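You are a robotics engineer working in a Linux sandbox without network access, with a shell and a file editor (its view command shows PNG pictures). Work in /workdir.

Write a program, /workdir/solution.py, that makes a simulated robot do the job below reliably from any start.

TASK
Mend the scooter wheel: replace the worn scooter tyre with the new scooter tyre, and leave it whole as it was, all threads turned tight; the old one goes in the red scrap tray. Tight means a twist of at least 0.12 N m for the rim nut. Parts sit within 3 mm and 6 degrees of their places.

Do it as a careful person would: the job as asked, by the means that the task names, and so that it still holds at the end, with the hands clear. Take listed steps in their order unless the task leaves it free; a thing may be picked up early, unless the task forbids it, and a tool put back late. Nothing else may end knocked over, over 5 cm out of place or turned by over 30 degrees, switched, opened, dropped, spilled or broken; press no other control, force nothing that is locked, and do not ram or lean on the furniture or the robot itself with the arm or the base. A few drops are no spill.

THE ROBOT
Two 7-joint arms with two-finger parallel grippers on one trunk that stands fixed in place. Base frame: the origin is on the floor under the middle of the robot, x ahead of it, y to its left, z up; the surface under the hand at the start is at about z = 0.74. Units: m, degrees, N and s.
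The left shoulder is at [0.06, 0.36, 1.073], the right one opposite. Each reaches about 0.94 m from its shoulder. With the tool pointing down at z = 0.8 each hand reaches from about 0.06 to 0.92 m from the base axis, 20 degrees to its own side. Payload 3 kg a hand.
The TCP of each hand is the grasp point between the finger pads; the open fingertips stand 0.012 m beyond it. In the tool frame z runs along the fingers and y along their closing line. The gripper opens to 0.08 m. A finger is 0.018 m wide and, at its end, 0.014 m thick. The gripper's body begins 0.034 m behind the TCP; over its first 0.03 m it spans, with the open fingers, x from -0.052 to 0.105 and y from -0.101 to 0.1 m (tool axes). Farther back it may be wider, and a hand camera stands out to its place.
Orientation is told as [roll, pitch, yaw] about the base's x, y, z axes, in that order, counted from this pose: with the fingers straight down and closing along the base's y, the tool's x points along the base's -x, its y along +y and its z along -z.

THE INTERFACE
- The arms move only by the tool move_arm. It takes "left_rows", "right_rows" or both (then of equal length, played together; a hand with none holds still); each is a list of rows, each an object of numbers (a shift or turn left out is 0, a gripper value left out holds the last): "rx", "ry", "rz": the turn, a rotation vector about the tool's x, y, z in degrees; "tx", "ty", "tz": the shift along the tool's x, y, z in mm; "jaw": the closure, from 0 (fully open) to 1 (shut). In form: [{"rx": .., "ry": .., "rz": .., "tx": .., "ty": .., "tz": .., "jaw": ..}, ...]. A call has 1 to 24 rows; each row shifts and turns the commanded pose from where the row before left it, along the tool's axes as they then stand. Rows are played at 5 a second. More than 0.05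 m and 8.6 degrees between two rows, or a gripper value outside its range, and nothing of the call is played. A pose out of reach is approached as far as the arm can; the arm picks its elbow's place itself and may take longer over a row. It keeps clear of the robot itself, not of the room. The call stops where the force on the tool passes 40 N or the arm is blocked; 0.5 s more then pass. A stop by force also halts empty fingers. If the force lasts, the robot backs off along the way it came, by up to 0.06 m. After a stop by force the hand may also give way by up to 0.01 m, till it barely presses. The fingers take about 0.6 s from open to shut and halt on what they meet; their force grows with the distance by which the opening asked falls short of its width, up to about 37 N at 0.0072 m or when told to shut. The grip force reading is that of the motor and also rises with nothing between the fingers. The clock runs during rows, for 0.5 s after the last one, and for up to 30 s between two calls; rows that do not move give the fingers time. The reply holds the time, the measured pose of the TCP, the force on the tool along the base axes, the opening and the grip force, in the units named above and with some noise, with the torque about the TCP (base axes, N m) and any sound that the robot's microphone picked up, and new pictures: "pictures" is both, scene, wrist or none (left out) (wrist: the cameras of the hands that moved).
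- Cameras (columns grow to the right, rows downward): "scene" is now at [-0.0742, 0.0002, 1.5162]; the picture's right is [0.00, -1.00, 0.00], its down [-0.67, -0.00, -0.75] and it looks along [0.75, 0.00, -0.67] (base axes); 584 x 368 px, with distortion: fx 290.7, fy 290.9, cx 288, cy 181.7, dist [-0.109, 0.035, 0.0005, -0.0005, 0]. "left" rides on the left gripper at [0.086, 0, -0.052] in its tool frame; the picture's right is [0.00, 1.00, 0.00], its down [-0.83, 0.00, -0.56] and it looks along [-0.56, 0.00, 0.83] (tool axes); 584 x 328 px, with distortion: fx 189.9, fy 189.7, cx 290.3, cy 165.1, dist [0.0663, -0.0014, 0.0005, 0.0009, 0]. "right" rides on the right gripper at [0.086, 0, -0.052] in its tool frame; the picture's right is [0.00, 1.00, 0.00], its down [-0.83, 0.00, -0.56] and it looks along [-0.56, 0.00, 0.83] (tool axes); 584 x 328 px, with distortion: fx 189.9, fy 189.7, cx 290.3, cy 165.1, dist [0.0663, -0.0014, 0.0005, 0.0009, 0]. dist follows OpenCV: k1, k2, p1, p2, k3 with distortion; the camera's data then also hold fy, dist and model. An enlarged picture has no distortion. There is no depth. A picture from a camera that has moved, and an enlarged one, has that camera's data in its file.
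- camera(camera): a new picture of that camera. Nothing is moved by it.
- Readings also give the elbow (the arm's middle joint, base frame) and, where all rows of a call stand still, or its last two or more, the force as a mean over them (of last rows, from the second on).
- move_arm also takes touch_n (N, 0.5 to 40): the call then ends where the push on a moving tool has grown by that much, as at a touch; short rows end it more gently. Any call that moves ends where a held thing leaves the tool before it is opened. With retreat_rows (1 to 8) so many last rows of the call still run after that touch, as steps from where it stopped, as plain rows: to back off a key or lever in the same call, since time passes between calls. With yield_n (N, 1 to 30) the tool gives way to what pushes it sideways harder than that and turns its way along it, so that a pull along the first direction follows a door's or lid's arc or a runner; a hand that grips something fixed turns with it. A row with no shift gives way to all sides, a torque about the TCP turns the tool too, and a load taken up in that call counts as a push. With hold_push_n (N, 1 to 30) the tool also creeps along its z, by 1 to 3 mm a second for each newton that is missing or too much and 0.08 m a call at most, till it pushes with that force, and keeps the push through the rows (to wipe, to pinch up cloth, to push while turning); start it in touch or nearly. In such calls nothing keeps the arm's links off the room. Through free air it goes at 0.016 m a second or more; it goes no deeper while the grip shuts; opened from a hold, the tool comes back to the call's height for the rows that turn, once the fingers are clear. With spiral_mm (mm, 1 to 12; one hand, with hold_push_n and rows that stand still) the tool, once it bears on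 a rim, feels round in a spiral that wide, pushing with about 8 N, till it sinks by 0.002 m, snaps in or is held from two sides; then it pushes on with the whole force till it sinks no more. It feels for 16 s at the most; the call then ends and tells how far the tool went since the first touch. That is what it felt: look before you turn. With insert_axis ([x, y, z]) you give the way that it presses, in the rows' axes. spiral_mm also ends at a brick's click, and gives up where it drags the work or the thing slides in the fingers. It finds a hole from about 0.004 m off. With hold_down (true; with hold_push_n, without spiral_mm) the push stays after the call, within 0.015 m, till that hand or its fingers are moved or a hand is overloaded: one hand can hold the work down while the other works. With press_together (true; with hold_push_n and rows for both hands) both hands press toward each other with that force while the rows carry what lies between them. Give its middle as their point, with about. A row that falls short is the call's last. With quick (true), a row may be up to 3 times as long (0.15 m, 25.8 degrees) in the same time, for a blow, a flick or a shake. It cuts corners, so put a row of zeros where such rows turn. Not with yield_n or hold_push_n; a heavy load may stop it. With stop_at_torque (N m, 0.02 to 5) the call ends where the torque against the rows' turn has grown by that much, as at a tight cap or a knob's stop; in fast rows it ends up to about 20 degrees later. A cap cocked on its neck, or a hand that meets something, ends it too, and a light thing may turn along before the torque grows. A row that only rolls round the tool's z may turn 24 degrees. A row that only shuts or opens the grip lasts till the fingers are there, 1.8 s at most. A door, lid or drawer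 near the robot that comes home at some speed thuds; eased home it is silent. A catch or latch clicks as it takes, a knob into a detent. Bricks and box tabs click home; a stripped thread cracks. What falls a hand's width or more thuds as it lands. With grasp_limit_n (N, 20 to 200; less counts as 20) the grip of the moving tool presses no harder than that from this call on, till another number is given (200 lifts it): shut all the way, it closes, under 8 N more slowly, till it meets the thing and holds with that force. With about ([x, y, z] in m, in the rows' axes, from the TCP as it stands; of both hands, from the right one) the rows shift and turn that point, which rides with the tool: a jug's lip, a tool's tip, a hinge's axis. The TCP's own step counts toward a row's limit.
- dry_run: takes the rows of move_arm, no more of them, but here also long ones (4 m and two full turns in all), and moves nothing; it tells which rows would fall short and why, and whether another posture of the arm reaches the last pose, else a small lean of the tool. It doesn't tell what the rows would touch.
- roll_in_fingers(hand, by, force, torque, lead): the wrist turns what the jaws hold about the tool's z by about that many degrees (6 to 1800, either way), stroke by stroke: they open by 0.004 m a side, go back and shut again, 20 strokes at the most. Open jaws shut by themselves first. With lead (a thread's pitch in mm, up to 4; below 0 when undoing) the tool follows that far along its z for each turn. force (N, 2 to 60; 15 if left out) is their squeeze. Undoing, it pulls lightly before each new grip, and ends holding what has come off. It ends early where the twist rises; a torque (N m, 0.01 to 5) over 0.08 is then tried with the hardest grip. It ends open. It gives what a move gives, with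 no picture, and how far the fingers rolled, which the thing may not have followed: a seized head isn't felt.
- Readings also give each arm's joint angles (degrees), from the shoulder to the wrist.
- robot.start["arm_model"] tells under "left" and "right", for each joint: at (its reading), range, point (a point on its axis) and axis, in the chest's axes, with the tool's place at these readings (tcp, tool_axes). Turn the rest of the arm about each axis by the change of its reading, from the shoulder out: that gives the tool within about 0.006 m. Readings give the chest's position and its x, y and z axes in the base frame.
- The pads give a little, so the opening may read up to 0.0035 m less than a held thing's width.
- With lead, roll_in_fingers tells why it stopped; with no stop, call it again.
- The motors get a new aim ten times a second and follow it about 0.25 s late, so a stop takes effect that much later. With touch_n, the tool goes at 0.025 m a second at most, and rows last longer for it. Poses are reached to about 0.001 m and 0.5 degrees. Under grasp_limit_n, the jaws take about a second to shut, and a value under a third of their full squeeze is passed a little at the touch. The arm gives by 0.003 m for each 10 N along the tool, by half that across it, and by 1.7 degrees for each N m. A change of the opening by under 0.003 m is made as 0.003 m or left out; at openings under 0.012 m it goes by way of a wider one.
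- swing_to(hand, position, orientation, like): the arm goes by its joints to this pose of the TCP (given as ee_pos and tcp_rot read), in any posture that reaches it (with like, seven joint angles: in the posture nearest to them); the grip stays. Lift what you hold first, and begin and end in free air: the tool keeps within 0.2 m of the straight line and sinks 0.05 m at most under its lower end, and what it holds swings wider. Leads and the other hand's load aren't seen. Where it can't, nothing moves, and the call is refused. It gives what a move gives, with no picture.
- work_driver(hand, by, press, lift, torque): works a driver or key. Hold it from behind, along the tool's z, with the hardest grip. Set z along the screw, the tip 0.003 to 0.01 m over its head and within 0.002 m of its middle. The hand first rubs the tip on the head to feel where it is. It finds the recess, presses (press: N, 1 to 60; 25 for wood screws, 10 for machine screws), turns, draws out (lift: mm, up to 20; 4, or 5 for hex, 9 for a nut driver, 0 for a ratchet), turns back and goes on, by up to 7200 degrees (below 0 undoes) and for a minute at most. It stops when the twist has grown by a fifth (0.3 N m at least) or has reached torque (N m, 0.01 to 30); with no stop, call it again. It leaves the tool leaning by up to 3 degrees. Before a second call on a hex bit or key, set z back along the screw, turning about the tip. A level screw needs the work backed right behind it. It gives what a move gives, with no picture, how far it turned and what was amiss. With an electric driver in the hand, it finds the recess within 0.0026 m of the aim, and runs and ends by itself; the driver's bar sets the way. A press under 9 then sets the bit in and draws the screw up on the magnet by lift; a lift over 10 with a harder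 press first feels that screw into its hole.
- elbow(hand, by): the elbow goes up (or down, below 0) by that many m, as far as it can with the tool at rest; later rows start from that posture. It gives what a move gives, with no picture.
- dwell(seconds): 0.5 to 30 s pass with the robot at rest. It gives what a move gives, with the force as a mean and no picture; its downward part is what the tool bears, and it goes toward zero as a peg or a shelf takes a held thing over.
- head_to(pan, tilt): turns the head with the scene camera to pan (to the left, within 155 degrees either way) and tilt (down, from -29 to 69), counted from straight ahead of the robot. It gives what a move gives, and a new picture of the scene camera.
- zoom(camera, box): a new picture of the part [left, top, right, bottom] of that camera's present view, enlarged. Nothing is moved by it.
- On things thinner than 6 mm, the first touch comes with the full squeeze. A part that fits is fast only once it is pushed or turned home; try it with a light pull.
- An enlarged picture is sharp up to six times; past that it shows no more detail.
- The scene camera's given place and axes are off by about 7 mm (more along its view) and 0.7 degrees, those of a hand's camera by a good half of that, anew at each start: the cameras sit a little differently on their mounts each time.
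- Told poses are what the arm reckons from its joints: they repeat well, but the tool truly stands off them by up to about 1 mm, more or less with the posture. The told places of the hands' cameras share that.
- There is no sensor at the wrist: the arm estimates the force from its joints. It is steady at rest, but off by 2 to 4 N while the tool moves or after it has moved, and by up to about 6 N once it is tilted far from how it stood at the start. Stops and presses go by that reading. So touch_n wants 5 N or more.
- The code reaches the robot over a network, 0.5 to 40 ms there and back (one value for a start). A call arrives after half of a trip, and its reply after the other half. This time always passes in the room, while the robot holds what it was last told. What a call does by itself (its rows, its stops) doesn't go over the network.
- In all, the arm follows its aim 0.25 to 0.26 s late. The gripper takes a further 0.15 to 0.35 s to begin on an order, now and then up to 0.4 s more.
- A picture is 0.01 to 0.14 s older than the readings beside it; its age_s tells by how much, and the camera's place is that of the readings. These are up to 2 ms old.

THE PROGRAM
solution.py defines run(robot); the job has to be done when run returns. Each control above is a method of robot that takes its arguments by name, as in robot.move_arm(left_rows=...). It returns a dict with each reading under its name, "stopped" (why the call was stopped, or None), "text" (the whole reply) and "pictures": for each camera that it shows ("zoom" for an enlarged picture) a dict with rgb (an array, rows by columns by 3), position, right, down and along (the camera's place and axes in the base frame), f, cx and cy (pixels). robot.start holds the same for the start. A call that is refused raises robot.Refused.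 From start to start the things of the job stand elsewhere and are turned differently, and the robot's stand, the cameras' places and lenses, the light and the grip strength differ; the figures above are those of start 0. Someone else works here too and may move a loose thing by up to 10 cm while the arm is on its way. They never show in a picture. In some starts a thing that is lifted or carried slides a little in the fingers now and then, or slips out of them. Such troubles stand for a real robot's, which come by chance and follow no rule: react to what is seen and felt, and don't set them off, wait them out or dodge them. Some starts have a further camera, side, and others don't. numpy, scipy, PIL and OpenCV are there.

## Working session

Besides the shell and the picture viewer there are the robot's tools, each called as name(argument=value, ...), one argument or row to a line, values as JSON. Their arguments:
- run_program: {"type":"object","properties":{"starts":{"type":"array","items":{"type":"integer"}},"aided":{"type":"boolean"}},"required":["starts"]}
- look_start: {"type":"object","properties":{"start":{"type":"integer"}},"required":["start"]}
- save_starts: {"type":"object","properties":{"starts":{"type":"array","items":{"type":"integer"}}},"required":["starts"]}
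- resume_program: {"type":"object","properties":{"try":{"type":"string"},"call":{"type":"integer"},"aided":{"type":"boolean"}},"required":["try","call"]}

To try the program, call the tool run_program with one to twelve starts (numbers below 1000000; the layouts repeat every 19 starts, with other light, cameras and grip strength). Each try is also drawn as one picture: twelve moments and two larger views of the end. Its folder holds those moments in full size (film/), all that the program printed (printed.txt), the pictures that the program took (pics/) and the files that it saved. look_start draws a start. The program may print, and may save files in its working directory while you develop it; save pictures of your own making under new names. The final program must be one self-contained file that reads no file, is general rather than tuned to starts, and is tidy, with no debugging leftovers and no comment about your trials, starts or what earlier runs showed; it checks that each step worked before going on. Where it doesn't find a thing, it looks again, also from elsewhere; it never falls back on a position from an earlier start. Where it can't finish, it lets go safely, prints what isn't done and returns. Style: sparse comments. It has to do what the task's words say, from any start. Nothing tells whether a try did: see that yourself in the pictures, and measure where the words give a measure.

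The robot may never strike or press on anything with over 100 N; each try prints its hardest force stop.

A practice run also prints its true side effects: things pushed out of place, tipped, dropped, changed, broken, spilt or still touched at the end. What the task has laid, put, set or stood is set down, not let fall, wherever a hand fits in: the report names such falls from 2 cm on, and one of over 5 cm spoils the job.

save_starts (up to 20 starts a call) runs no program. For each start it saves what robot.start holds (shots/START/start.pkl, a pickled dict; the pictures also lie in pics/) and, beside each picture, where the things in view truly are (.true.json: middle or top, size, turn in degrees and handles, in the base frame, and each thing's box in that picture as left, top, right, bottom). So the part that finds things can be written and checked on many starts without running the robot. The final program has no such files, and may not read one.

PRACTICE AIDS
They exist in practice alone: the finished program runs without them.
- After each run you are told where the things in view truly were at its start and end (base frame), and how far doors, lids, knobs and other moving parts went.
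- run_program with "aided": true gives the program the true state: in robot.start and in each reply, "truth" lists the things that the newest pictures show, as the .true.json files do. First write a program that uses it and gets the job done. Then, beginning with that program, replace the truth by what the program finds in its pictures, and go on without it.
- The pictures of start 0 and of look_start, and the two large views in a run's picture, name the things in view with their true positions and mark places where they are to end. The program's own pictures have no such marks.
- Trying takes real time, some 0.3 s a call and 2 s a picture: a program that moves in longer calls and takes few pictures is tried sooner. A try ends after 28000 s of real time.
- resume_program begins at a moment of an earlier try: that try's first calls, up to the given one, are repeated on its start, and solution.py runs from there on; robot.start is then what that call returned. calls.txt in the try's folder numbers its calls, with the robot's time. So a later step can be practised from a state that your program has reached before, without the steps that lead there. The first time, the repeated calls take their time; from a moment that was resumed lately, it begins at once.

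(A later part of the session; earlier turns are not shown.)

```bash
cd /workdir && cat src/a_core.py src/b_shapes.py src/c_vision.py
```

```text
"""Mend the scooter wheel: trim, nuts, rim half and worn tyre come off, then all goes back on with the new tyre.

Poses are 4 x 4 matrices in the base frame (m, degrees). A part's frame is at the middle of its foot, z up its axis.
"""
import contextlib
import itertools
from operator import itemgetter

import cv2
import numpy as np
from numpy.linalg import inv, norm
from scipy.optimize import least_squares
from scipy.spatial.transform import Rotation

TABLE = 0.74
HOVER = 0.045
X, Y, Z = np.eye(3)
DOWN = np.diag([-1.0, 1.0, -1.0, 1.0])


class Failed(Exception):
    """A step cannot be done."""


class Mishap(Exception):
    """A part left the fingers or its place, or the hand met something; the step is tried again."""


# ---------------------------------------------------------------- geometry

def shift(offset):
    offset = np.asarray(offset, float)
    pose = np.tile(np.eye(4), offset.shape[:-1] + (1, 1))
    pose[..., :3, 3] = offset
    return pose


def spin(vector):
    pose = shift(np.zeros(np.shape(vector)))
    pose.reshape(-1, 4, 4)[:, :3, :3] = Rotation.from_rotvec(np.reshape(vector, (-1, 3)), degrees=True).as_matrix()
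    return pose


def nudge(change):
    """The small motion given as (x, y, z in mm, turn about x, y, z in degrees)."""
    return shift(change[..., :3] / 1000) @ spin(change[..., 3:])


def turns(step, span=360):
    return spin(np.arange(0, span, step)[:, None] * Z)


def combine(*sets):
    """Every product of one pose from each set."""
    poses = np.eye(4)[None]
    for further in sets:
        poses = (poses[:, None] @ np.reshape(further, (-1, 4, 4))).reshape(-1, 4, 4)
    return poses


def raised(pose, height):
    return shift(Z * height) @ pose


def backed(tool, distance):
    return tool @ shift(-Z * distance)


def upright(pose):
    return shift(pose[:3, 3]) @ spin(Z * heading(pose[:3, 0]))


def apply(pose, points):
    return points @ np.swapaxes(pose[..., :3, :3], -1, -2) + pose[..., None, :3, 3]


def unit(vector):
    return vector / np.maximum(norm(vector, axis=-1, keepdims=True), 1e-12)


def wrap(angle, period=360.0):
    return (angle + period / 2) % period - period / 2


def heading(vector):
    return np.degrees(np.arctan2(vector[..., 1], vector[..., 0]))


def tilt(pose):
    return np.degrees(np.arccos(np.clip(pose[..., 2, 2], -1, 1)))


def apart(a, b, axes=3):
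    return norm(a[..., :axes, 3] - b[..., :axes, 3], axis=-1)


def askew(a, b):
    return np.degrees(np.arccos(np.clip(((a[..., :3, :3] * b[..., :3, :3]).sum((-1, -2)) - 1) / 2, -1, 1)))


def lack(value, wanted):
    return np.maximum(wanted - value, 0)


def grid(*axes):
    return np.stack(np.meshgrid(*axes, indexing='ij'), -1).reshape(-1, len(axes)).astype(float)


def patch(centre, radius, step, heights):
    span = np.arange(-radius, radius + step / 2, step)
    return grid(centre[0] + span, centre[1] + span, heights)


# ---------------------------------------------------------------- arms

def finger_sections(width, side):
    sections = [(0.012, 0.013), (0.004, 0.013), (-0.005, 0.015), (-0.014, 0.019), (-0.024, 0.023), (-0.034, 0.027)]
    return [grid(np.linspace(-0.009, 0.009, 5), side * (width / 2 + np.linspace(0, thick, 3)), [z])
            for z, thick in sections]


HAND_BODY = np.vstack([grid(np.linspace(-0.02, 0.02, 5), np.linspace(-0.09, 0.09, 19), [-0.034]),
                       grid([-0.028, 0, 0.028], np.linspace(-0.102, 0.102, 13), [-0.044]),
                       grid([-0.033, 0.033], np.linspace(-0.104, 0.104, 9), [-0.07, -0.1]),
                       grid([-0.052, -0.04, 0.052], [-0.03, 0, 0.03], [-0.043]),
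                       grid([-0.052, 0.052], [-0.03, 0, 0.03], [-0.07, -0.11, -0.16]),
                       grid([-0.065, 0, 0.065], [-0.05, 0, 0.05], [-0.207]),
                       *[grid([x], [-0.022, 0, 0.022], [z])
                         for x, z in ((0.075, -0.058), (0.098, -0.044), (0.112, -0.066))]])


def hand_points(width):
    return np.vstack(finger_sections(width, -1) + finger_sections(width, 1) + [HAND_BODY])


def closure(width):
    return float(np.clip(1 - width / 0.08, 0, 1))


def rows_along(way):
    steps = inv(way[:-1]) @ way[1:]
    values = np.c_[1000 * steps[:, :3, 3], Rotation.from_matrix(steps[:, :3, :3]).as_rotvec(degrees=True)]
    return [dict(zip(('tx', 'ty', 'tz', 'rx', 'ry', 'rz'), row)) for row in values.tolist()]


class Link:
    """The robot, its newest readings and the last sound that it heard."""

    def __init__(self, robot):
        self.robot, self.state, self.sound = robot, dict(robot.start), ''

    def call(self, control, **arguments):
        try:
            reply = getattr(self.robot, control)(**arguments)
        except self.robot.Refused as refusal:
            raise Mishap(f'{control} was refused: {refusal}') from refusal
        self.state.update(reply)
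        self.sound = next((text for text in reply['text'].splitlines() if text.startswith('heard')), self.sound)
        return reply


class Arm:
    """An arm, with the part it holds, the grip used and the part's pose in the tool's frame (hold)."""

    def __init__(self, link, name):
        self.link, self.name = link, name
        self.side = 1 if name == 'left' else -1
        self.shoulder = np.array([0.06, 0.36 * self.side, 1.073])
        self.rest = shift([0.36, 0.56 * self.side, 1.08]) @ DOWN
        self.camera = Camera(link, name, self)
        self.part = self.grip = self.hold = self.posture = None
        self.shunned = []

    def reading(self, name):
        return np.array(self.link.state[f'{self.name}_{name}'], float)

    @property
    def pose(self):
        pose = shift(self.reading('ee_pos'))
        pose[:3, :3] = Rotation.from_euler('xyz', self.reading('tcp_rot'), degrees=True).as_matrix()
        return pose @ DOWN

    @property
    def width(self):
        return float(self.reading('width'))

    def above(self, pose):
        return self.pose[2, 3] - pose[2, 3]

    def mid_yaw(self, pose):
        return heading(pose[..., :3, 3] - self.shoulder) - 45 * self.side

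    def split(self, pose):
        """Position, lean and yaw of a tool pose, the yaw counted within the wrist's range."""
        lean = unit(np.cross(-Z, pose[..., :3, 2])) * (180 - tilt(pose))[..., None]
        yaw = self.mid_yaw(pose) + wrap(heading((spin(-lean) @ pose @ DOWN)[..., :3, 0]) - self.mid_yaw(pose))
        return np.concatenate([pose[..., :3, 3], lean, yaw[..., None]], -1)

    def twist(self, pose):
        """How far the last joint is from the middle of its range."""
        return self.split(pose)[..., 6] - self.mid_yaw(pose)

    def spare(self, pose):
        """How much farther the arm could stretch."""
        along = pose[..., :3, 2]
        wrist = pose[..., :3, 3] - 0.207 * along - self.shoulder
        axial = (wrist * along).sum(-1)
        return 0.7193 - np.hypot(axial, norm(wrist - axial[..., None] * along, axis=-1) - 0.088)

    def way(self, start, goal, step):
        a, b = self.split(start), self.split(goal)
        change = b - a
        q = np.linspace(a, b, int(max(norm(change[:3]) / step, (norm(change[3:6]) + abs(change[6])) / 8)) + 2)
        return shift(q[:, :3]) @ spin(q[:, 3:6]) @ spin(q[:, 6:] * Z) @ DOWN

    def reaches(self, way):
        rows = rows_along(way[np.unique(np.linspace(0, len(way) - 1, 25).astype(int))])
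        return 'every row is in reach' in self.link.call('dry_run', **{f'{self.name}_rows': rows})['text']

    def play(self, rows, **options):
        """Plays rows; True where a touch that was asked for ended them."""
        for first in range(0, len(rows), 24):
            stopped = self.link.call('move_arm', **{f'{self.name}_rows': rows[first:first + 24]}, **options)['stopped']
            dropped = 'left the tool' in (stopped or '')
            if self.part:
                self.part.pose = self.pose @ self.hold
                if dropped or not self.grip.holds(self.width):
                    self.part.fallen, self.part = True, None
                    raise Mishap('it slipped out of the fingers')
            if stopped and (dropped or 'touch_n' not in options):
                raise Mishap(stopped)
            if stopped:
                return True
        return False

    def move(self, goal, step=0.04, **options):
        return self.play(rows_along(self.way(self.pose, goal, step)), **options)

    def jaws(self, width, force=200):
        self.play([{'jaw': closure(width)}], grasp_limit_n=force)
        return self.width

    def withdraw(self):
        start = self.pose
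        clear = backed(start, 0.008)
        self.play(rows_along(self.way(start, clear, 0.003)) + rows_along(self.way(clear, backed(start, HOVER), 0.013)))


# ---------------------------------------------------------------- shapes (mm)

def ring(radius, z, count, bulge=0.0, centre=(0, 0)):
    """Edge samples (place, direction, bulge); with a bulge, the edge is the outline of a tube that thick."""
    angle = np.linspace(0, 2 * np.pi, count, endpoint=False)
    cos, sin, one = np.cos(angle), np.sin(angle), np.ones(count)
    return np.c_[centre[0] + radius * cos, centre[1] + radius * sin, z * one, -sin, cos, 0 * one, bulge * one]


def line(start, end, count, bulge=0.0):
    places = np.linspace(start, end, count + 2)[1:-1]
    return np.c_[places, np.tile(np.r_[unit(np.subtract(end, start)), bulge], (count, 1))]


def flanks(radius, low, high, count):
    return np.vstack([line(Z * low, Z * high, count, side * radius) for side in (-1, 1)])


def corners(radius, z, sides, first=0.0):
    return apply(spin(Z * first), ring(radius, z, sides)[:, :3])


def polygon(points, count):
    return np.vstack([line(a, b, count) for a, b in zip(points, np.roll(points, 1, 0))])


class Shape:
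    """A round or square body with a profile of (radius, height) points, and the edges that pictures show of it."""
    CELL, PAD = 0.00025, 0.03

    def __init__(self, profile, *edges, period=0, square=False):
        profile = np.array(profile) / 1000
        self.radius, self.height = profile.max(0)
        self.period, self.square = period, square
        self.middle = shift(Z * self.height / 2)
        self.flip = self.middle @ spin(Y * 180) @ inv(self.middle)
        self.skin = np.vstack([ring(r, z, 8 + int(400 * r))[:, :3] for r, z in profile])
        size = np.array([self.height + 2 * self.PAD, self.radius + self.PAD]) / self.CELL
        solid = np.zeros(size.astype(int), np.uint8)
        cv2.fillPoly(solid, [np.round((profile + [0, self.PAD]) / self.CELL).astype(np.int32)], 1)
        self.field = self.CELL * (cv2.distanceTransform(1 - solid, cv2.DIST_L2, 5)
                                  - cv2.distanceTransform(solid, cv2.DIST_L2, 5))
        if edges:
            edges = np.vstack(edges)
            self.places, self.directions, self.bulges = edges[:, :3] / 1000, edges[:, 3:6], edges[:, 6:] / 1000
            self.shown = self.sight_table()

    def across(self, points):
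        return (np.maximum if self.square else np.hypot)(abs(points[..., 0]), abs(points[..., 1]))

    def gap(self, points):
        """Signed distance from the body of points in its frame; rough beyond PAD."""
        row, column = (points[..., 2] + self.PAD) / self.CELL + 0.5, self.across(points) / self.CELL + 0.5
        near_row, near_column = np.clip(row, 0, len(self.field) - 1), np.minimum(column, self.field.shape[1] - 1)
        beyond = np.maximum(abs(row - near_row), column - near_column)
        return self.field[near_row.astype(int), near_column.astype(int)] + self.CELL * beyond

    def sight_table(self):
        polar, azimuth = np.radians(grid(np.arange(2.5, 180, 5), np.arange(-175, 180, 10))).T
        sight = np.c_[np.sin(polar) * np.cos(azimuth), np.sin(polar) * np.sin(azimuth), np.cos(polar)][:, None]
        places = self.places + self.bulges * unit(np.cross(self.directions, sight))
        shown = True
        for distance in np.geomspace(0.001, 2 * self.radius + self.height, 28):
            shown = shown & (self.gap(places + distance * sight) > -0.0006)
        return shown.reshape(36, 36, -1)

    def edges(self, eyes, stride=1):
        """Places, directions and visibility of the edges, for eyes given in the body's frame."""
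        index = np.arange(0, len(self.places), stride)
        sight = unit(eyes[..., None, :] - self.places[index])
        places = self.places[index] + self.bulges[index] * unit(np.cross(self.directions[index], sight))
        polar = (np.arccos(sight[..., 2]) * 35.999 / np.pi).astype(int)
        azimuth = (18 + np.arctan2(sight[..., 1], sight[..., 0]) * 17.999 / np.pi).astype(int)
        return places, self.directions[index], self.shown[polar, azimuth, index]


STUDS = np.array([[24, 24], [-24, -24], [24, -24], [-24, 24]])

TRIM = Shape([(54, 0), (57, 0), (50, 25.3), (47, 28), (17, 28), (17, 42), (15, 44), (0, 44), (0, 25), (6.3, 25),
              (6.3, 17), (9.5, 17), (9.5, 25), (47, 24)],
             ring(41.9, 28, 48), ring(36, 28, 48), ring(47, 28, 24), ring(50, 25.3, 24), ring(57, 0, 48),
             ring(15, 44, 16), ring(17, 42, 16), flanks(17, 28, 42, 3),
             ring(54, 0, 36), ring(9.5, 17, 16), ring(6.3, 17, 16))
RIM = Shape([(43.3, 0), (47.3, 0), (49, 12), (63, 12), (63, 16), (15, 16), (15, 28), (6.5, 28), (6.5, 12), (43.3, 12)],
            ring(63, 15, 60), ring(63, 12, 40), ring(15, 27, 20), ring(7.5, 27.5, 12), ring(6.5, 12, 12),
            ring(47.3, 0.3, 28), ring(43.3, 0.3, 28),
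            *[ring(4.7, z, 12, centre=stud) for stud in STUDS for z in (12, 16)], period=90)
NUT = Shape([(4.2, 0), (9.5, 0), (9.5, 1.6), (7.9, 2.2), (7.9, 20), (7.2, 22), (4.2, 22)],
            ring(9.5, 0.6, 28), ring(4.25, 0, 16), polygon(corners(4.9, 22, 6), 3), polygon(corners(8, 22, 6), 4),
            *[line(foot, foot + 18 * Z, 5) for foot in corners(8.4, 2, 6)], period=60)
TYRE = Shape([(50, 2), (56, 0), (79, 0), (92, 6), (99, 20), (99, 30), (92, 44), (79, 50), (56, 50), (50, 48)],
             ring(49.5, 47.5, 60), ring(49.5, 3, 40), ring(75.2, 26.8, 80, bulge=25), ring(66.7, 50, 30))
NUT_SET = Shape([(0, 0), (6, 0), (6, 30), (0, 30)],
                *[ring(r, z, 16, centre=stud) for stud in STUDS for r, z in ((9.5, 0.6), (7.5, 22), (4.5, 22))])
HUB = Shape([(0, 0), (63, 0), (63, 30), (48, 30), (48, 53), (6, 53), (6, 112), (4.5, 114), (0, 114)])
STUD = Shape([(0, 0), (4, 0), (4, 100), (0, 100)])
PLATE = Shape([(0, 0), (75, 0), (75, 9), (0, 9)], square=True)
CARD = Shape([(0, 0), (330, 0), (300, 270), (0, 270)], square=True)
TRAY = Shape([(0, 0), (120, 0), (120, 28), (115, 28), (115, 4), (0, 4)],
             *[polygon(corners(half * np.sqrt(2), z, 4, 45), 20) for half, z in ((120, 28), (115, 28), (120, 0))],
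             period=90, square=True)


# ---------------------------------------------------------------- pictures

class View:
    """A picture with its camera, and how far each pixel is from an edge of each direction."""
    BINS = 12

    def __init__(self, picture, mount):
        self.rgb = picture['rgb']
        self.size = np.array(self.rgb.shape[1::-1])
        self.focal = np.array([picture['f'], picture.get('fy', picture['f'])])
        self.centre = np.array([picture['cx'], picture['cy']])
        self.lens = np.array(picture.get('dist', np.zeros(5)), float)
        self.told = shift(picture['position'])
        axes = np.column_stack([picture[name] for name in ('right', 'down', 'along')])
        self.told[:3, :3] = Rotation.from_matrix(axes).as_matrix()
        self.pose = self.told @ mount
        self.covered = np.zeros(self.rgb.shape[:2], np.uint8)
        self.image = cv2.GaussianBlur(self.rgb.astype(np.float32), (0, 0), 1.0)
        self.tint = self.image / (self.image.sum(2, keepdims=True) + 20)
        self.find_edges()

    def find_edges(self):
        dx, dy = (cv2.Sobel(self.image, cv2.CV_32F, *order, scale=1 / 8) for order in ((1, 0), (0, 1)))
        grain = np.percentile(np.hypot(dx, dy), 30)
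        self.faint = np.maximum(0.012 * (cv2.GaussianBlur(self.image, (0, 0), 8) + 30), float(min(3.5 * grain, 3)))
        dx, dy = dx / self.faint, dy / self.faint
        channel = (dx ** 2 + dy ** 2).argmax(2)[..., None]
        dx, dy = (np.take_along_axis(d, channel, 2)[..., 0] for d in (dx, dy))
        edge = cv2.Canny(np.int16(100 * dx), np.int16(100 * dy), 100, 180, L2gradient=True) > 0
        direction = np.arctan2(dx, -dy) * self.BINS / np.pi
        self.distance = np.stack([
            cv2.distanceTransform(np.uint8(~edge | (abs(wrap(direction - k, self.BINS)) > 1.2)), cv2.DIST_L2, 3)
            for k in range(self.BINS)]).clip(0, 1000)

    def pixels(self, local):
        flat = local[..., :2] / np.maximum(local[..., 2:], 1e-3)
        if self.lens.any():
            square = np.minimum((flat ** 2).sum(-1, keepdims=True), 4)
            flat = flat * (1 + square * (self.lens[0] + square * self.lens[1]))
        return flat * self.focal + self.centre

    def project(self, points):
        return self.pixels(apply(inv(self.pose), points))

    def inside(self, pixels, border=2):
        return ((pixels >= border) & (pixels < self.size - 1 - border)).all(-1)

    def sample(self, layer, points):
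        column, row = np.moveaxis(np.clip(self.project(points) + 0.5, 0, self.size - 1).astype(int), -1, 0)
        return layer[row, column]

    def cover(self, points):
        cv2.fillConvexPoly(self.covered, cv2.convexHull(self.project(points).astype(np.int32)), 1)

    def trace(self, places, directions, local):
        """Pixels, picture directions and depths of edge samples whose frame is at local in the camera's."""
        points = apply(local, places)
        pixels = self.pixels(points)
        ahead = self.pixels(points + 1e-4 * directions @ np.swapaxes(local[..., :3, :3], -1, -2))
        return pixels, ahead - pixels, points[..., 2]

    def match(self, shape, poses, slack, stride=1):
        """For each pose, how many edge samples the picture bears out, and how many it should."""
        local = inv(self.pose) @ poses
        places, directions, shown = shape.edges(inv(local)[..., :3, 3], stride)
        pixels, along, depth = self.trace(places, directions, local)
        column, row = np.moveaxis(np.clip(pixels + 0.5, 0, self.size - 1).astype(int), -1, 0)
        k = np.round(np.arctan2(along[..., 1], along[..., 0]) * self.BINS / np.pi).astype(int)
        reach = np.maximum(slack * self.focal[0] / np.maximum(depth, 0.03), 2.2)
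        hit, clutter = (np.maximum(1 - (self.distance[(k + turn) % self.BINS, row, column] / reach) ** 2, 0)
                        for turn in (0, self.BINS // 2))
        inside = self.inside(pixels)
        seen = shown & inside & (self.covered[row, column] == 0)
        return (seen * hit * (1 - 0.3 * clutter)).sum(-1), seen.sum(-1) + 0.5 * (shown & ~inside).sum(-1)

    def snap(self, shape, pose, slack):
        """Pairs edge samples with the picture's edges near them: (places, pixels, normals)."""
        local = inv(self.pose) @ pose
        places, directions, shown = shape.edges(inv(local)[:3, 3])
        pixels, along, depth = self.trace(places, directions, local)
        normals = unit(along[:, ::-1] * [-1, 1])
        reach = np.clip(slack * self.focal[0] / np.median(depth), 2.0, 12.0)
        offsets = np.arange(-reach - 1, reach + 1.1, 0.25)
        comb = (pixels[:, None] + offsets[:, None] * normals[:, None]).astype(np.float32)
        profile = cv2.remap(self.image, comb, None, cv2.INTER_CUBIC, borderMode=cv2.BORDER_REPLICATE)
        column, row = np.clip(pixels + 0.5, 0, self.size - 1).astype(int).T
        slope = (abs(profile[:, 6:] - profile[:, :-6]) / self.faint[row, column, None]).max(2) / 1.5
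        inner, offsets = slope[:, 1:-1], offsets[4:-4]
        peak = (inner >= slope[:, :-2]) & (inner >= slope[:, 2:]) & (inner > 1)
        choice = (peak * np.sqrt(inner) * np.exp(-(offsets / reach) ** 2)).argmax(1)
        good = shown & peak.any(1) & self.inside(pixels, 4) & (self.covered[row, column] == 0)
        return places[good], (pixels + offsets[choice, None] * normals)[good], normals[good]

    def misses(self, pairs, local):
        places, pixels, normals = pairs
        return ((self.pixels(apply(local, places)) - pixels) * normals).sum(1)


class Camera:
    """The head's or a hand's camera; mount is how it truly sits against what is told."""

    def __init__(self, link, name, arm=None):
        self.link, self.name, self.arm, self.mount = link, name, arm, np.eye(4)
        self.frame = self.whole()
        self.fixing = inv(arm.pose) @ self.frame.told if arm else None

    def whole(self):
        self.frame = View(self.link.call('camera', camera=self.name)['pictures'][self.name], self.mount)
        return self.frame

    def look(self, centre, radius):
        """An enlarged view of a ball, with the fingers marked."""
        if self.arm:
            self.frame.pose = self.arm.pose @ self.fixing @ self.mount
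        axes = self.frame.pose[:3, :2].T
        pixels = self.frame.project(centre + radius * np.vstack([axes, -axes]))
        low = np.clip(pixels.min(0), 0, self.frame.size - 40)
        box = np.r_[low, np.clip(pixels.max(0), low + 40, self.frame.size)].astype(int).tolist()
        view = View(self.link.call('zoom', camera=self.name, box=box)['pictures']['zoom'], self.mount)
        for side in (-1, 1) if self.arm else ():
            sections = finger_sections(self.arm.width, side)
            for pair in zip(sections, sections[1:]):
                view.cover(apply(self.arm.pose, np.vstack(pair)))
        return view


def score(shape, views, poses, slack=0.0007, stride=1):
    poses = np.reshape(poses, (-1, 4, 4))
    sums = [sum(np.array(view.match(shape, batch, slack, stride)) for view in views)
            for batch in np.array_split(poses, len(poses) // 1000 + 1)]
    hits, expected = np.concatenate(sums, 1)
    return hits / np.maximum(expected, 0.3 * len(views) * len(shape.places) / stride)


def polish(shape, views, frame, offset, spread):
    """Moves the frame, within its spread, till the edges of the shape at frame @ offset lie on the pictures'."""
    change = np.zeros(6)
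    for slack in (0.0012, 0.0006):
        pairs = [view.snap(shape, frame @ nudge(change * spread) @ offset, slack) for view in views]

        def misses(x):
            pose = frame @ nudge(x * spread) @ offset
            return np.concatenate([view.misses(p, inv(view.pose) @ pose) for view, p in zip(views, pairs)] + [x])

        change = least_squares(misses, change, loss='cauchy', max_nfev=20).x
    return frame @ nudge(change * spread)


def search(shape, views, frames, spread, offset=np.eye(4), keep=24):
    """The best (score, pose) of the shape at frame @ offset, for frames near the given ones."""
    random, spread = np.random.default_rng(0), np.array(spread, float)
    frames, scale = np.reshape(frames, (-1, 4, 4)), 1.0
    for _ in range(7):
        if len(frames) <= keep:
            copies = np.repeat(frames, 30 * keep // len(frames), 0)
            frames = np.concatenate([frames, copies @ nudge(random.normal(size=(len(copies), 6)) * spread * scale)])
            scale *= 0.65
        slack = max(0.0015 * scale * spread[:3].max(), 0.0007)
        scores = score(shape, views, frames @ offset, slack, 3 if len(frames) > 5000 else 1)
        frames = frames[np.argsort(-scores)[:keep]]
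    pose = polish(shape, views, frames[0], offset, spread) @ offset
    return score(shape, views, pose)[0], pose


def calibrate(views, frame, offset, spread, mount_spread):
    """Fits a camera's mount, and the frame within its spread, to views of the trim at frame @ offset."""
    scale, change = np.r_[mount_spread, spread], np.zeros(12)
    poses = [search(TRIM, [view], frame, (7, 7, 4, 0, 0, 0), offset)[1] for view in views]
    for slack in (0.001, 0.001, 0.0006):
        pairs = [view.snap(TRIM, pose, slack) for view, pose in zip(views, poses)]

        def misses(x):
            mount, pose = nudge((x * scale)[:6]), frame @ nudge((x * scale)[6:]) @ offset
            return np.concatenate([v.misses(p, inv(v.told @ mount) @ pose) for v, p in zip(views, pairs)] + [2 * x])

        change = least_squares(misses, change, loss='soft_l1').x
        mount, moved = nudge((change * scale)[:6]), frame @ nudge((change * scale)[6:])
        poses = [moved @ offset] * len(views)
        for view in views:
            view.pose = view.told @ mount
    return score(TRIM, views, poses[0])[0], mount, moved
```

```bash
cd /workdir && cat src/d_bench.py src/e_motion.py
```

```text
# ---------------------------------------------------------------- parts and bench

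LEANS = (0, -20, 20, -35, 35, -50, 50)
LYING = 95


class Grip:
    """A way to hold a part: the tool's pose in the part's frame, good every step degrees round the part's axis."""

    def __init__(self, height, opening, widths, step=15, lean=0, aside=0.0, then=np.eye(4)):
        self.tool = shift([aside, 0, height]) @ DOWN @ spin(Y * lean) @ then
        self.opening, self.widths, self.step, self.lean = opening, widths, step, lean
        self.squeeze = 0.0 if opening > widths[1] else 0.08

    def holds(self, width):
        return self.widths[0] < width < self.widths[1]


class Thing:
    def __init__(self, shape, pose):
        self.shape, self.pose, self.lost = shape, pose, False

    @property
    def centre(self):
        return (self.pose @ self.shape.middle)[:3, 3]

    def gap(self, points):
        return self.shape.gap(apply(inv(self.pose), points))

    def beside(self, points):
        """Level distance from the thing's outline."""
        level = abs(apply(inv(upright(self.pose @ self.shape.middle)), points)[:, :2])
        if self.shape.square:
            return norm(lack(self.shape.radius, level), axis=1)
        return norm(level, axis=1) - self.shape.radius


class Part(Thing):
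    """A part of the wheel: its seat is that high over the table, and it is guided for entry above the seat."""
    pull, rests, under_grips, skew_grips = 15, [(0,)], [], []

    def __init__(self, name, pose):
        super().__init__(self.shape, pose)
        self.name, self.spot, self.fallen = name, None, False


class Trim(Part):
    shape, seat, entry, pull = TRIM, 0.090, 0.016, 35
    grips = [Grip(0.0425, 0.052, (0.030, 0.036))]
    odd_grips = [Grip(0.0455 if lean else 0.0425, 0.052, (0.029, 0.036), lean=lean) for lean in LEANS]
    under_grips = [Grip(0.0115, 0.034, (0.017, 0.024), lean=180)]

    @staticmethod
    def coloured(red, green, blue):
        return abs(red - blue) < 0.07


class Rim(Part):
    shape, seat, entry = RIM, 0.068, 0.034
    grips = [Grip(0.0305, 0.042, (0.027, 0.032), step=90)]
    odd_grips = [Grip(0.0335 if lean else 0.0305, 0.044, (0.026, 0.032), lean=lean) for lean in LEANS]
    under_grips = [Grip(-0.002, 0.048, (0.055, 0.068), lean=180)]

    @staticmethod
    def coloured(red, green, blue):
        return blue - red > 0.09


class Nut(Part):
    shape, seat, entry, pull = NUT, 0.092, 0.008, 11
    tight, pitch = 0.0843, 0.00125
    grips = [Grip(0.0245, 0.0225, (0.013, 0.016), step=60)]
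    head_grips = [Grip(0.0245, 0.024, (0.012, 0.018), aside=aside) for aside in (-0.004, 0, 0.004)]
    side_grips = [Grip(0.011 + 0.006 * np.sign(90 - lean), 0.026, (0.012, 0.021), 15, lean, aside, then)
                  for lean in (15, 30, 40, 50, 60, 70, 80, 90, 105, 120, 135, 150, 165, 180)
                  for aside in (0, 0.0085) if not aside or 20 < lean < 160 for then in turns(180)]
    odd_grips = head_grips + side_grips
    skew_grips = [Grip(0.011, 0.006 + abs(turn[:2, 0]) @ (0.019, 0.022), (0.012, 0.03), 360, 90, 0,
                       turn @ spin(Y * lean) @ shift([slide, 0, -0.007]))
                  for turn in turns(15) for lean in (-45, -25, 0, 25) for slide in (-0.011, -0.005, 0, 0.005, 0.011)]
    righting = [grip.tool for grip in side_grips if grip.lean in (50, 70) and grip.tool[0, 3]]
    rests = [(0, 12, 24), (LYING,), (70, 120), (180,)]

    @staticmethod
    def coloured(red, green, blue):
        return green - blue > 0.14


class Tyre(Part):
    shape, seat, entry, pull = TYRE, 0.030, 0.024, 25
    grips = [Grip(0.0515, 0.066, (0.070, 0.078), step=3, lean=lean) for lean in (20, 26, 32, 36)]
    odd_grips = [Grip(0.0515, 0.06, (0.069, 0.078), lean=lean) for lean in (-20, 0, 20, 32)]
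    coloured = staticmethod(Trim.coloured)


class Seat:
    """Where a part belongs: that high over a thing's foot, and within slack of its axis."""

    def __init__(self, base, height, slack=0.003):
        self.base, self.height, self.slack = base, height, slack

    @property
    def pose(self):
        return raised(self.base.pose, self.height)

    def holds(self, part):
        off = inv(self.pose) @ part.pose
        return norm(off[:2, 3]) < self.slack and off[2, 3] < 0.0025 and tilt(off) < 4 and not part.fallen


class Bench:
    """The table and what stands on it."""

    def __init__(self, wheel, tray, view):
        self.tray, self.parts, self.blocked = Thing(TRAY, tray), [], []
        self.set_wheel(wheel)
        self.map_table(view)

    def set_wheel(self, wheel):
        self.wheel, self.hub = wheel, Thing(HUB, wheel)
        self.studs = [Thing(STUD, wheel @ shift(np.r_[place, 0] / 1000)) for place in STUDS]
        card = Thing(CARD, shift(wheel[:3, 3] + [0.52, 0.03, 0]))
        self.fixtures = [Thing(PLATE, wheel), self.hub, card, self.tray] + self.studs

    def map_table(self, view):
        """Finds the top's outline from its colour: cells on it, and how far each is in from the edge."""
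        cells = patch(self.wheel[:3, 3], 0.8, 0.01, [TABLE])
        size = round(len(cells) ** 0.5)
        tint = view.sample(view.tint, cells)
        usual = np.median(tint[abs(norm(cells - self.wheel[:3, 3], axis=1) - 0.15) < 0.02], axis=0)
        bare = (norm(tint - usual, axis=1) < 0.05) & view.inside(view.project(cells))
        bare = cv2.morphologyEx(np.uint8(bare).reshape(size, size), cv2.MORPH_OPEN, np.ones((3, 3)))
        _, labels, facts, _ = cv2.connectedComponentsWithStats(bare)
        largest = np.uint8(labels == 1 + facts[1:, cv2.CC_STAT_AREA].argmax())
        top = cv2.fillConvexPoly(np.zeros_like(bare), cv2.convexHull(cv2.findNonZero(largest)), 1)
        inset = 0.01 * cv2.distanceTransform(top, cv2.DIST_L2, 5).ravel() - 0.03
        self.cells, self.inset = cells[inset > 0], inset[inset > 0]

    def things(self, without=None):
        return [thing for thing in self.fixtures + self.parts if thing is not without and not thing.lost]

    def gap(self, points, without=None):
        """Distance from the table and the things on it; beyond 0.04 it may be overstated."""
        flat = points.reshape(-1, 3)
        gap = flat[:, 2] - TABLE
        for thing in self.things(without):
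            bound = 0.04 + np.hypot(thing.shape.radius * (1.42 if thing.shape.square else 1), thing.shape.height / 2)
            x, y, _ = thing.centre
            near = np.flatnonzero((abs(flat[:, 0] - x) < bound) & (abs(flat[:, 1] - y) < bound))
            gap[near] = np.minimum(gap[near], thing.gap(flat[near]))
        return gap.reshape(points.shape[:-1])

    def headroom(self):
        """How far a part whose place is not known may stand up from what is known."""
        return max((1.2 * part.shape.radius for part in self.parts if part.lost), default=0)

    def in_sight(self, points, eyes, without=None):
        sight = unit(eyes - points)
        return self.gap(points + np.arange(0.014, 0.2, 0.008)[:, None, None] * sight, without).min(0) > 0

    def room(self, part, places):
        """Level distance from the part, set at these places, to the wheel, the other things and their spots."""
        others = [other for other in self.parts if other is not part]
        others += [Thing(other.shape, other.spot) for other in others if other.spot is not None]
        others += [Thing(TYRE, self.wheel)] + self.fixtures + self.blocked
        return np.min([other.beside(places) for other in others], axis=0) - part.shape.radius

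    def spots(self, part, arm, worker, count):
        """Free places where the arm could leave a part for the worker, best first, and their drawbacks."""
        room, inset = self.room(part, self.cells), self.inset - part.shape.radius
        leaving, taking = (hand.spare(shift(self.cells + 0.03 * Z) @ DOWN) for hand in (arm, worker))
        distance = norm(self.cells - self.wheel[:3, 3], axis=1)
        cost = (distance + 3 * lack(distance, 0.22) + 4 * lack(self.inset, 0.12) + 6 * lack(room, 0.035)
                + 3 * lack(np.minimum(leaving, taking), 0.07))
        cost[(room < max(0.012, 0.035 - part.shape.radius)) | (inset < 0.004) | (taking < 0.012)] = np.inf
        chosen, costs = [], []
        while len(chosen) < count and np.isfinite(cost.min()):
            chosen.append(cost.argmin())
            costs.append(cost.min())
            cost[norm(self.cells - self.cells[chosen[-1]], axis=1) < 0.06] = np.inf
        return shift(self.cells[chosen]), np.array(costs)

    def borne(self, part, points):
        """Those of the points where the middle of a fallen part could be."""
        gap = self.gap(points, part)
        return points[(gap > 0.003) & (gap < max(part.shape.height / 2 + 0.007, 0.6 * part.shape.radius))]

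    def threaded(self, part):
        """Places for the middle of a part that has come down over a free stud or over the axle."""
        taken = [self.stud_of(other) for other in self.things(part)]
        pegs = [stud for stud in self.studs if stud not in taken] if part.shape is NUT else [self.hub]
        heights = part.seat + part.shape.height / 2 + np.arange(-0.009, 0.02, 0.003)
        return np.vstack([peg.pose[:3, 3] + np.outer(heights, Z) for peg in pegs])

    def admits(self, part, pose):
        """Whether the part could be at that pose: not sunk into anything, and not just one of its kind."""
        centre = Thing(part.shape, pose).centre
        twin = any(other.shape is part.shape and norm(other.centre - centre) < other.shape.height / 2
                   for other in self.things(part))
        return not twin and np.percentile(self.gap(apply(pose, part.shape.skin), part), 25) > -0.01

    def parked(self, part):
        stands = tilt(part.pose) < 3 and abs(part.pose[2, 3] - TABLE) < 0.003
        return stands and self.room(part, part.centre[None])[0] > 0.008

    def stud_of(self, part):
        """The stud that a nut sits on, if any."""
        if part.shape is NUT and tilt(part.pose) < 10 and part.pose[2, 3] < TABLE + Nut.seat + 0.003:
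            return next((stud for stud in self.studs if apart(stud.pose, part.pose, 2) < 0.004), None)
        return None


# ---------------------------------------------------------------- moving and seeking

class Mover:
    """Brings one hand at a time to the bench, clear of what stands there."""

    def __init__(self, arms, bench):
        self.arms, self.bench = arms, bench

    def costs(self, arm, tools, opening, part=None, hold=None):
        """How awkward each tool pose is to come to, infinite where it can't be done; part lies at hold in it."""
        aloft = raised(tools, lack(tools[:, 2, 3:], TABLE + 0.17))
        spare = arm.spare(np.array([tools, backed(tools, HOVER), aloft])).min(0)
        twist, lean = abs(arm.twist(tools)), 180 - tilt(tools)
        cost = 15 * lack(spare, 0.03) + 0.3 * (twist / 150) ** 4 + (lean / 60) ** 2 + askew(tools, arm.pose) / 1500
        for tool in arm.shunned:
            cost += 4 * ((askew(tools, tool) < 25) & (apart(tools, tool) < 0.08))
        cost[(spare < 0.004) | (twist > 152 - lean / 4) | (lean > 63)] = np.inf
        live = np.flatnonzero(np.isfinite(cost))
        hand = hand_points(opening)
        for back, rise in ((0, 0), (0.01, 0), (0.025, 0), (HOVER, 0), (HOVER, 0.035)):
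            gap = self.bench.gap(apply(raised(backed(tools[live], back), rise), hand), part)
            if hold is not None and not rise:
                gap = np.minimum(gap, part.shape.gap(apply(backed(inv(hold), back), hand)))
            cost[live] += np.where(gap.min(1) < -0.001, np.inf, 0.02 * (lack(gap / 0.007, 1) ** 2).sum(1))
            live = live[np.isfinite(cost[live])]
            if not len(live):
                break
        return cost

    def visit(self, arm, goal, opening=None):
        for other in self.arms:
            if other is not arm and not other.part:
                self.rest(other)
        self.travel(arm, goal, opening)

    def travel(self, arm, goal, opening=None):
        """Goes up, across at the lowest clear height, and down."""
        start, body = arm.pose, hand_points(arm.width)
        if opening:
            body = np.vstack([body, hand_points(opening)])
        if arm.part:
            body = np.vstack([body, apply(arm.hold, arm.part.shape.skin)])
        for level in np.arange(TABLE + (0.09 if apart(start, goal, 2) > 0.04 else 0.04), 1.1, 0.01):
            first, second = (raised(pose, lack(pose[2, 3], level)) for pose in (start, goal))
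            across = raised(arm.way(first, second, 0.012), -self.bench.headroom())
            if self.bench.gap(apply(across, body), arm.part).min() > 0.012:
                break
        legs = [arm.way(a, b, step) for a, b, step in
                ((start, first, 0.015), (first, second, 0.025 if arm.part else 0.04), (second, goal, 0.015))
                if a is first or apart(a, b) > 0]
        rows = [row for leg in legs for row in rows_along(leg)]
        if opening:
            rows[0]['jaw'] = closure(opening)
        if tilt(goal) > 140 or arm.reaches(np.concatenate(legs)):
            arm.play(rows)
        if apart(arm.pose, goal) > 0.006 or askew(arm.pose, goal) > 4:
            arm.shunned.append(goal)
            raise Mishap(f'the {arm.name} hand cannot get to {goal[:3, 3].round(3)} that way')

    def rest(self, arm):
        if apart(arm.pose, arm.rest) > 0.02:
            self.travel(arm, arm.rest)
            if abs(arm.reading('joint angles') - arm.posture).max() > 30:
                with contextlib.suppress(Mishap):
                    arm.link.call('swing_to', hand=arm.name, position=arm.rest[:3, 3].tolist(),
                                  orientation=[0, 0, 0], like=arm.posture.tolist())

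    def vantages(self, arm, target, distance):
        """Tool poses whose camera sees the target, the directions of sight, and their costs."""
        angle, far, yaw = grid([0, 15, 30, 45, 60], [1, 1.3, 1.7], np.arange(0, 360, 20)).T
        ray = far[:, None] * distance * np.c_[np.sin(np.radians(angle)), 0 * angle, -np.cos(np.radians(angle))]
        tools = shift(target) @ spin(yaw[:, None] * Z) @ DOWN @ shift(ray - arm.camera.fixing[:3, 3])
        eyes = (tools @ arm.camera.fixing)[:, :3, 3]
        hidden = sum(~self.bench.in_sight(target + aside, eyes) for aside in corners(0.014, 0, 6))
        cost = self.costs(arm, tools, 0.08) + far + abs(angle - 30) / 40 + 1.2 * hidden
        cramped = self.bench.gap(apply(raised(tools, -self.bench.headroom()), hand_points(0.08))).min(1) < 0.02
        cost[cramped | (tools[:, 2, 3] < target[2] + 0.35 * distance)] = np.inf
        return tools, unit(eyes - target), cost

    def views(self, target, radius, distance, count=1):
        """Views of a ball from that many sides, by the hand that sees it best."""
        options = {arm: self.vantages(arm, target, distance) for arm in self.arms}
        arm = min(self.arms, key=lambda arm: np.sort(options[arm][2])[:30].clip(0, 9).mean()
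                  + 0.4 * (apart(arm.pose, arm.rest) < 0.02))
        tools, sights, cost = options[arm]
        views = []
        while len(views) < count and np.isfinite(cost.min()):
            best = cost.argmin()
            self.visit(arm, tools[best], 0.08)
            views.append(arm.camera.look(target, radius))
            cost += 4 * lack(norm(sights - sights[best], axis=1), 0.7)
        return views


class Seeker:
    """Looks for a part that fell or was moved."""

    def __init__(self, mover, bench):
        self.mover, self.bench = mover, bench

    def attitudes(self, shape):
        flat = combine(turns(15, shape.period or 1), spin(np.outer([0, 180], Y)))
        leans = spin(np.outer(range(30, 180, 30) if shape is NUT else range(18, 180, 18), Y))
        return np.concatenate([flat, combine(turns(24), leans, turns(30, 60 if shape is NUT else 1))])

    def places(self, part, views, centre, radius):
        """Points near the centre where the part could lie and the views show its colour."""
        step = 0.003 if part.shape is NUT else 0.009
        points = patch(centre, radius, step, np.arange(TABLE + 0.008, TABLE + 0.14, step))
        votes = np.zeros(len(points))
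        for view in views:
            blur = max(1.0, 0.35 * part.shape.radius * view.focal[0] / norm(centre - view.pose[:3, 3]))
            share = cv2.GaussianBlur(np.float32(part.coloured(*cv2.split(view.tint))), (0, 0), blur)
            for twin in self.bench.things(part):
                if twin.shape is part.shape is NUT:
                    cv2.fillConvexPoly(share, cv2.convexHull(np.int32(view.project(apply(twin.pose, NUT.skin)))), 0)
            votes += view.inside(view.project(points)) & (view.sample(share, points) > (0.06 if part.shape is NUT else 0.3))
        for needed in range(len(views), 0, -1):
            places = self.bench.borne(part, points[votes >= needed])
            if len(places):
                break
        return np.vstack([np.random.default_rng(0).permutation(places)[:2500], self.bench.threaded(part)]), step

    def hunt(self, part, views, centre, radius):
        """The best (score, pose) for the part near the centre, however it lies."""
        shape = part.shape
        if not views:
            return 0.0, None
        places, step = self.places(part, views, centre, radius)
        spread = (500 * step,) * 3 + (8, 8, 20 if shape.period else 0)
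        first = search(shape, views, combine(shift(places), self.attitudes(shape)), spread, inv(shape.middle))
        again = [search(shape, views, first[1] @ flip @ shape.middle, 1.5 * np.array(spread), inv(shape.middle))
                 for flip in (np.eye(4), shape.flip)]
        return max((fit for fit in (first, *again) if self.bench.admits(part, fit[1])), key=itemgetter(0),
                   default=(0.0, None))

    def examine(self, part, pose):
        """Views a likely find from two sides, and once more where that leaves doubt."""
        size = part.shape.radius
        for _ in range(2):
            centre = Thing(part.shape, pose).centre
            found, pose = self.hunt(part, self.mover.views(centre, size + 0.03, 0.125 + 1.2 * size, 2), centre, 0.045)
            if not 0.45 < found < 0.66:
                break
        if found < 0.55:
            return False
        if part.shape is TYRE and tilt(pose) > 90:
            pose = pose @ TYRE.flip
        if tilt(pose) < 5 or self.bench.stud_of(Thing(part.shape, pose)):
            pose = upright(pose)
            if abs(pose[2, 3] - TABLE) < 0.0025:
                pose[2, 3] = TABLE
        part.pose, part.lost = pose, False
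        print(f'{part.name}: found at {part.centre.round(3)}, tilted by {tilt(pose):.0f} degrees')
        return True

    def find(self, part):
        """Searches outward from where the part was last, till all the table has been seen."""
        part.lost = True
        size, last, bench = part.shape.radius, part.centre, self.bench
        unseen = bench.borne(part, np.vstack([bench.cells[::3] + Z * height for height in np.arange(0.012, 0.14, 0.012)]))
        unseen = unseen[unseen[:, 0] < bench.wheel[0, 3] + 0.17]
        for _ in range(30):
            if not len(unseen):
                break
            target = unseen[norm((unseen - last)[:, :2], axis=1).argmin()]
            unseen = unseen[norm(unseen - target, axis=1) > 0.03]
            for view in self.mover.views(target, 0.11 + size, 0.2 + 1.3 * size):
                found, pose = self.hunt(part, [view], target, 0.18)
                if found > 0.4 and self.examine(part, pose):
                    return
                border = size * view.focal[0] / norm(target - view.pose[:3, 3])
                seen = view.inside(view.project(unseen), border) & (abs(unseen - target).max(1) < 0.17)
                unseen = unseen[~(seen & bench.in_sight(unseen, view.pose[:3, 3]))]
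        raise Failed(f'the {part.name} is nowhere to be seen')
```

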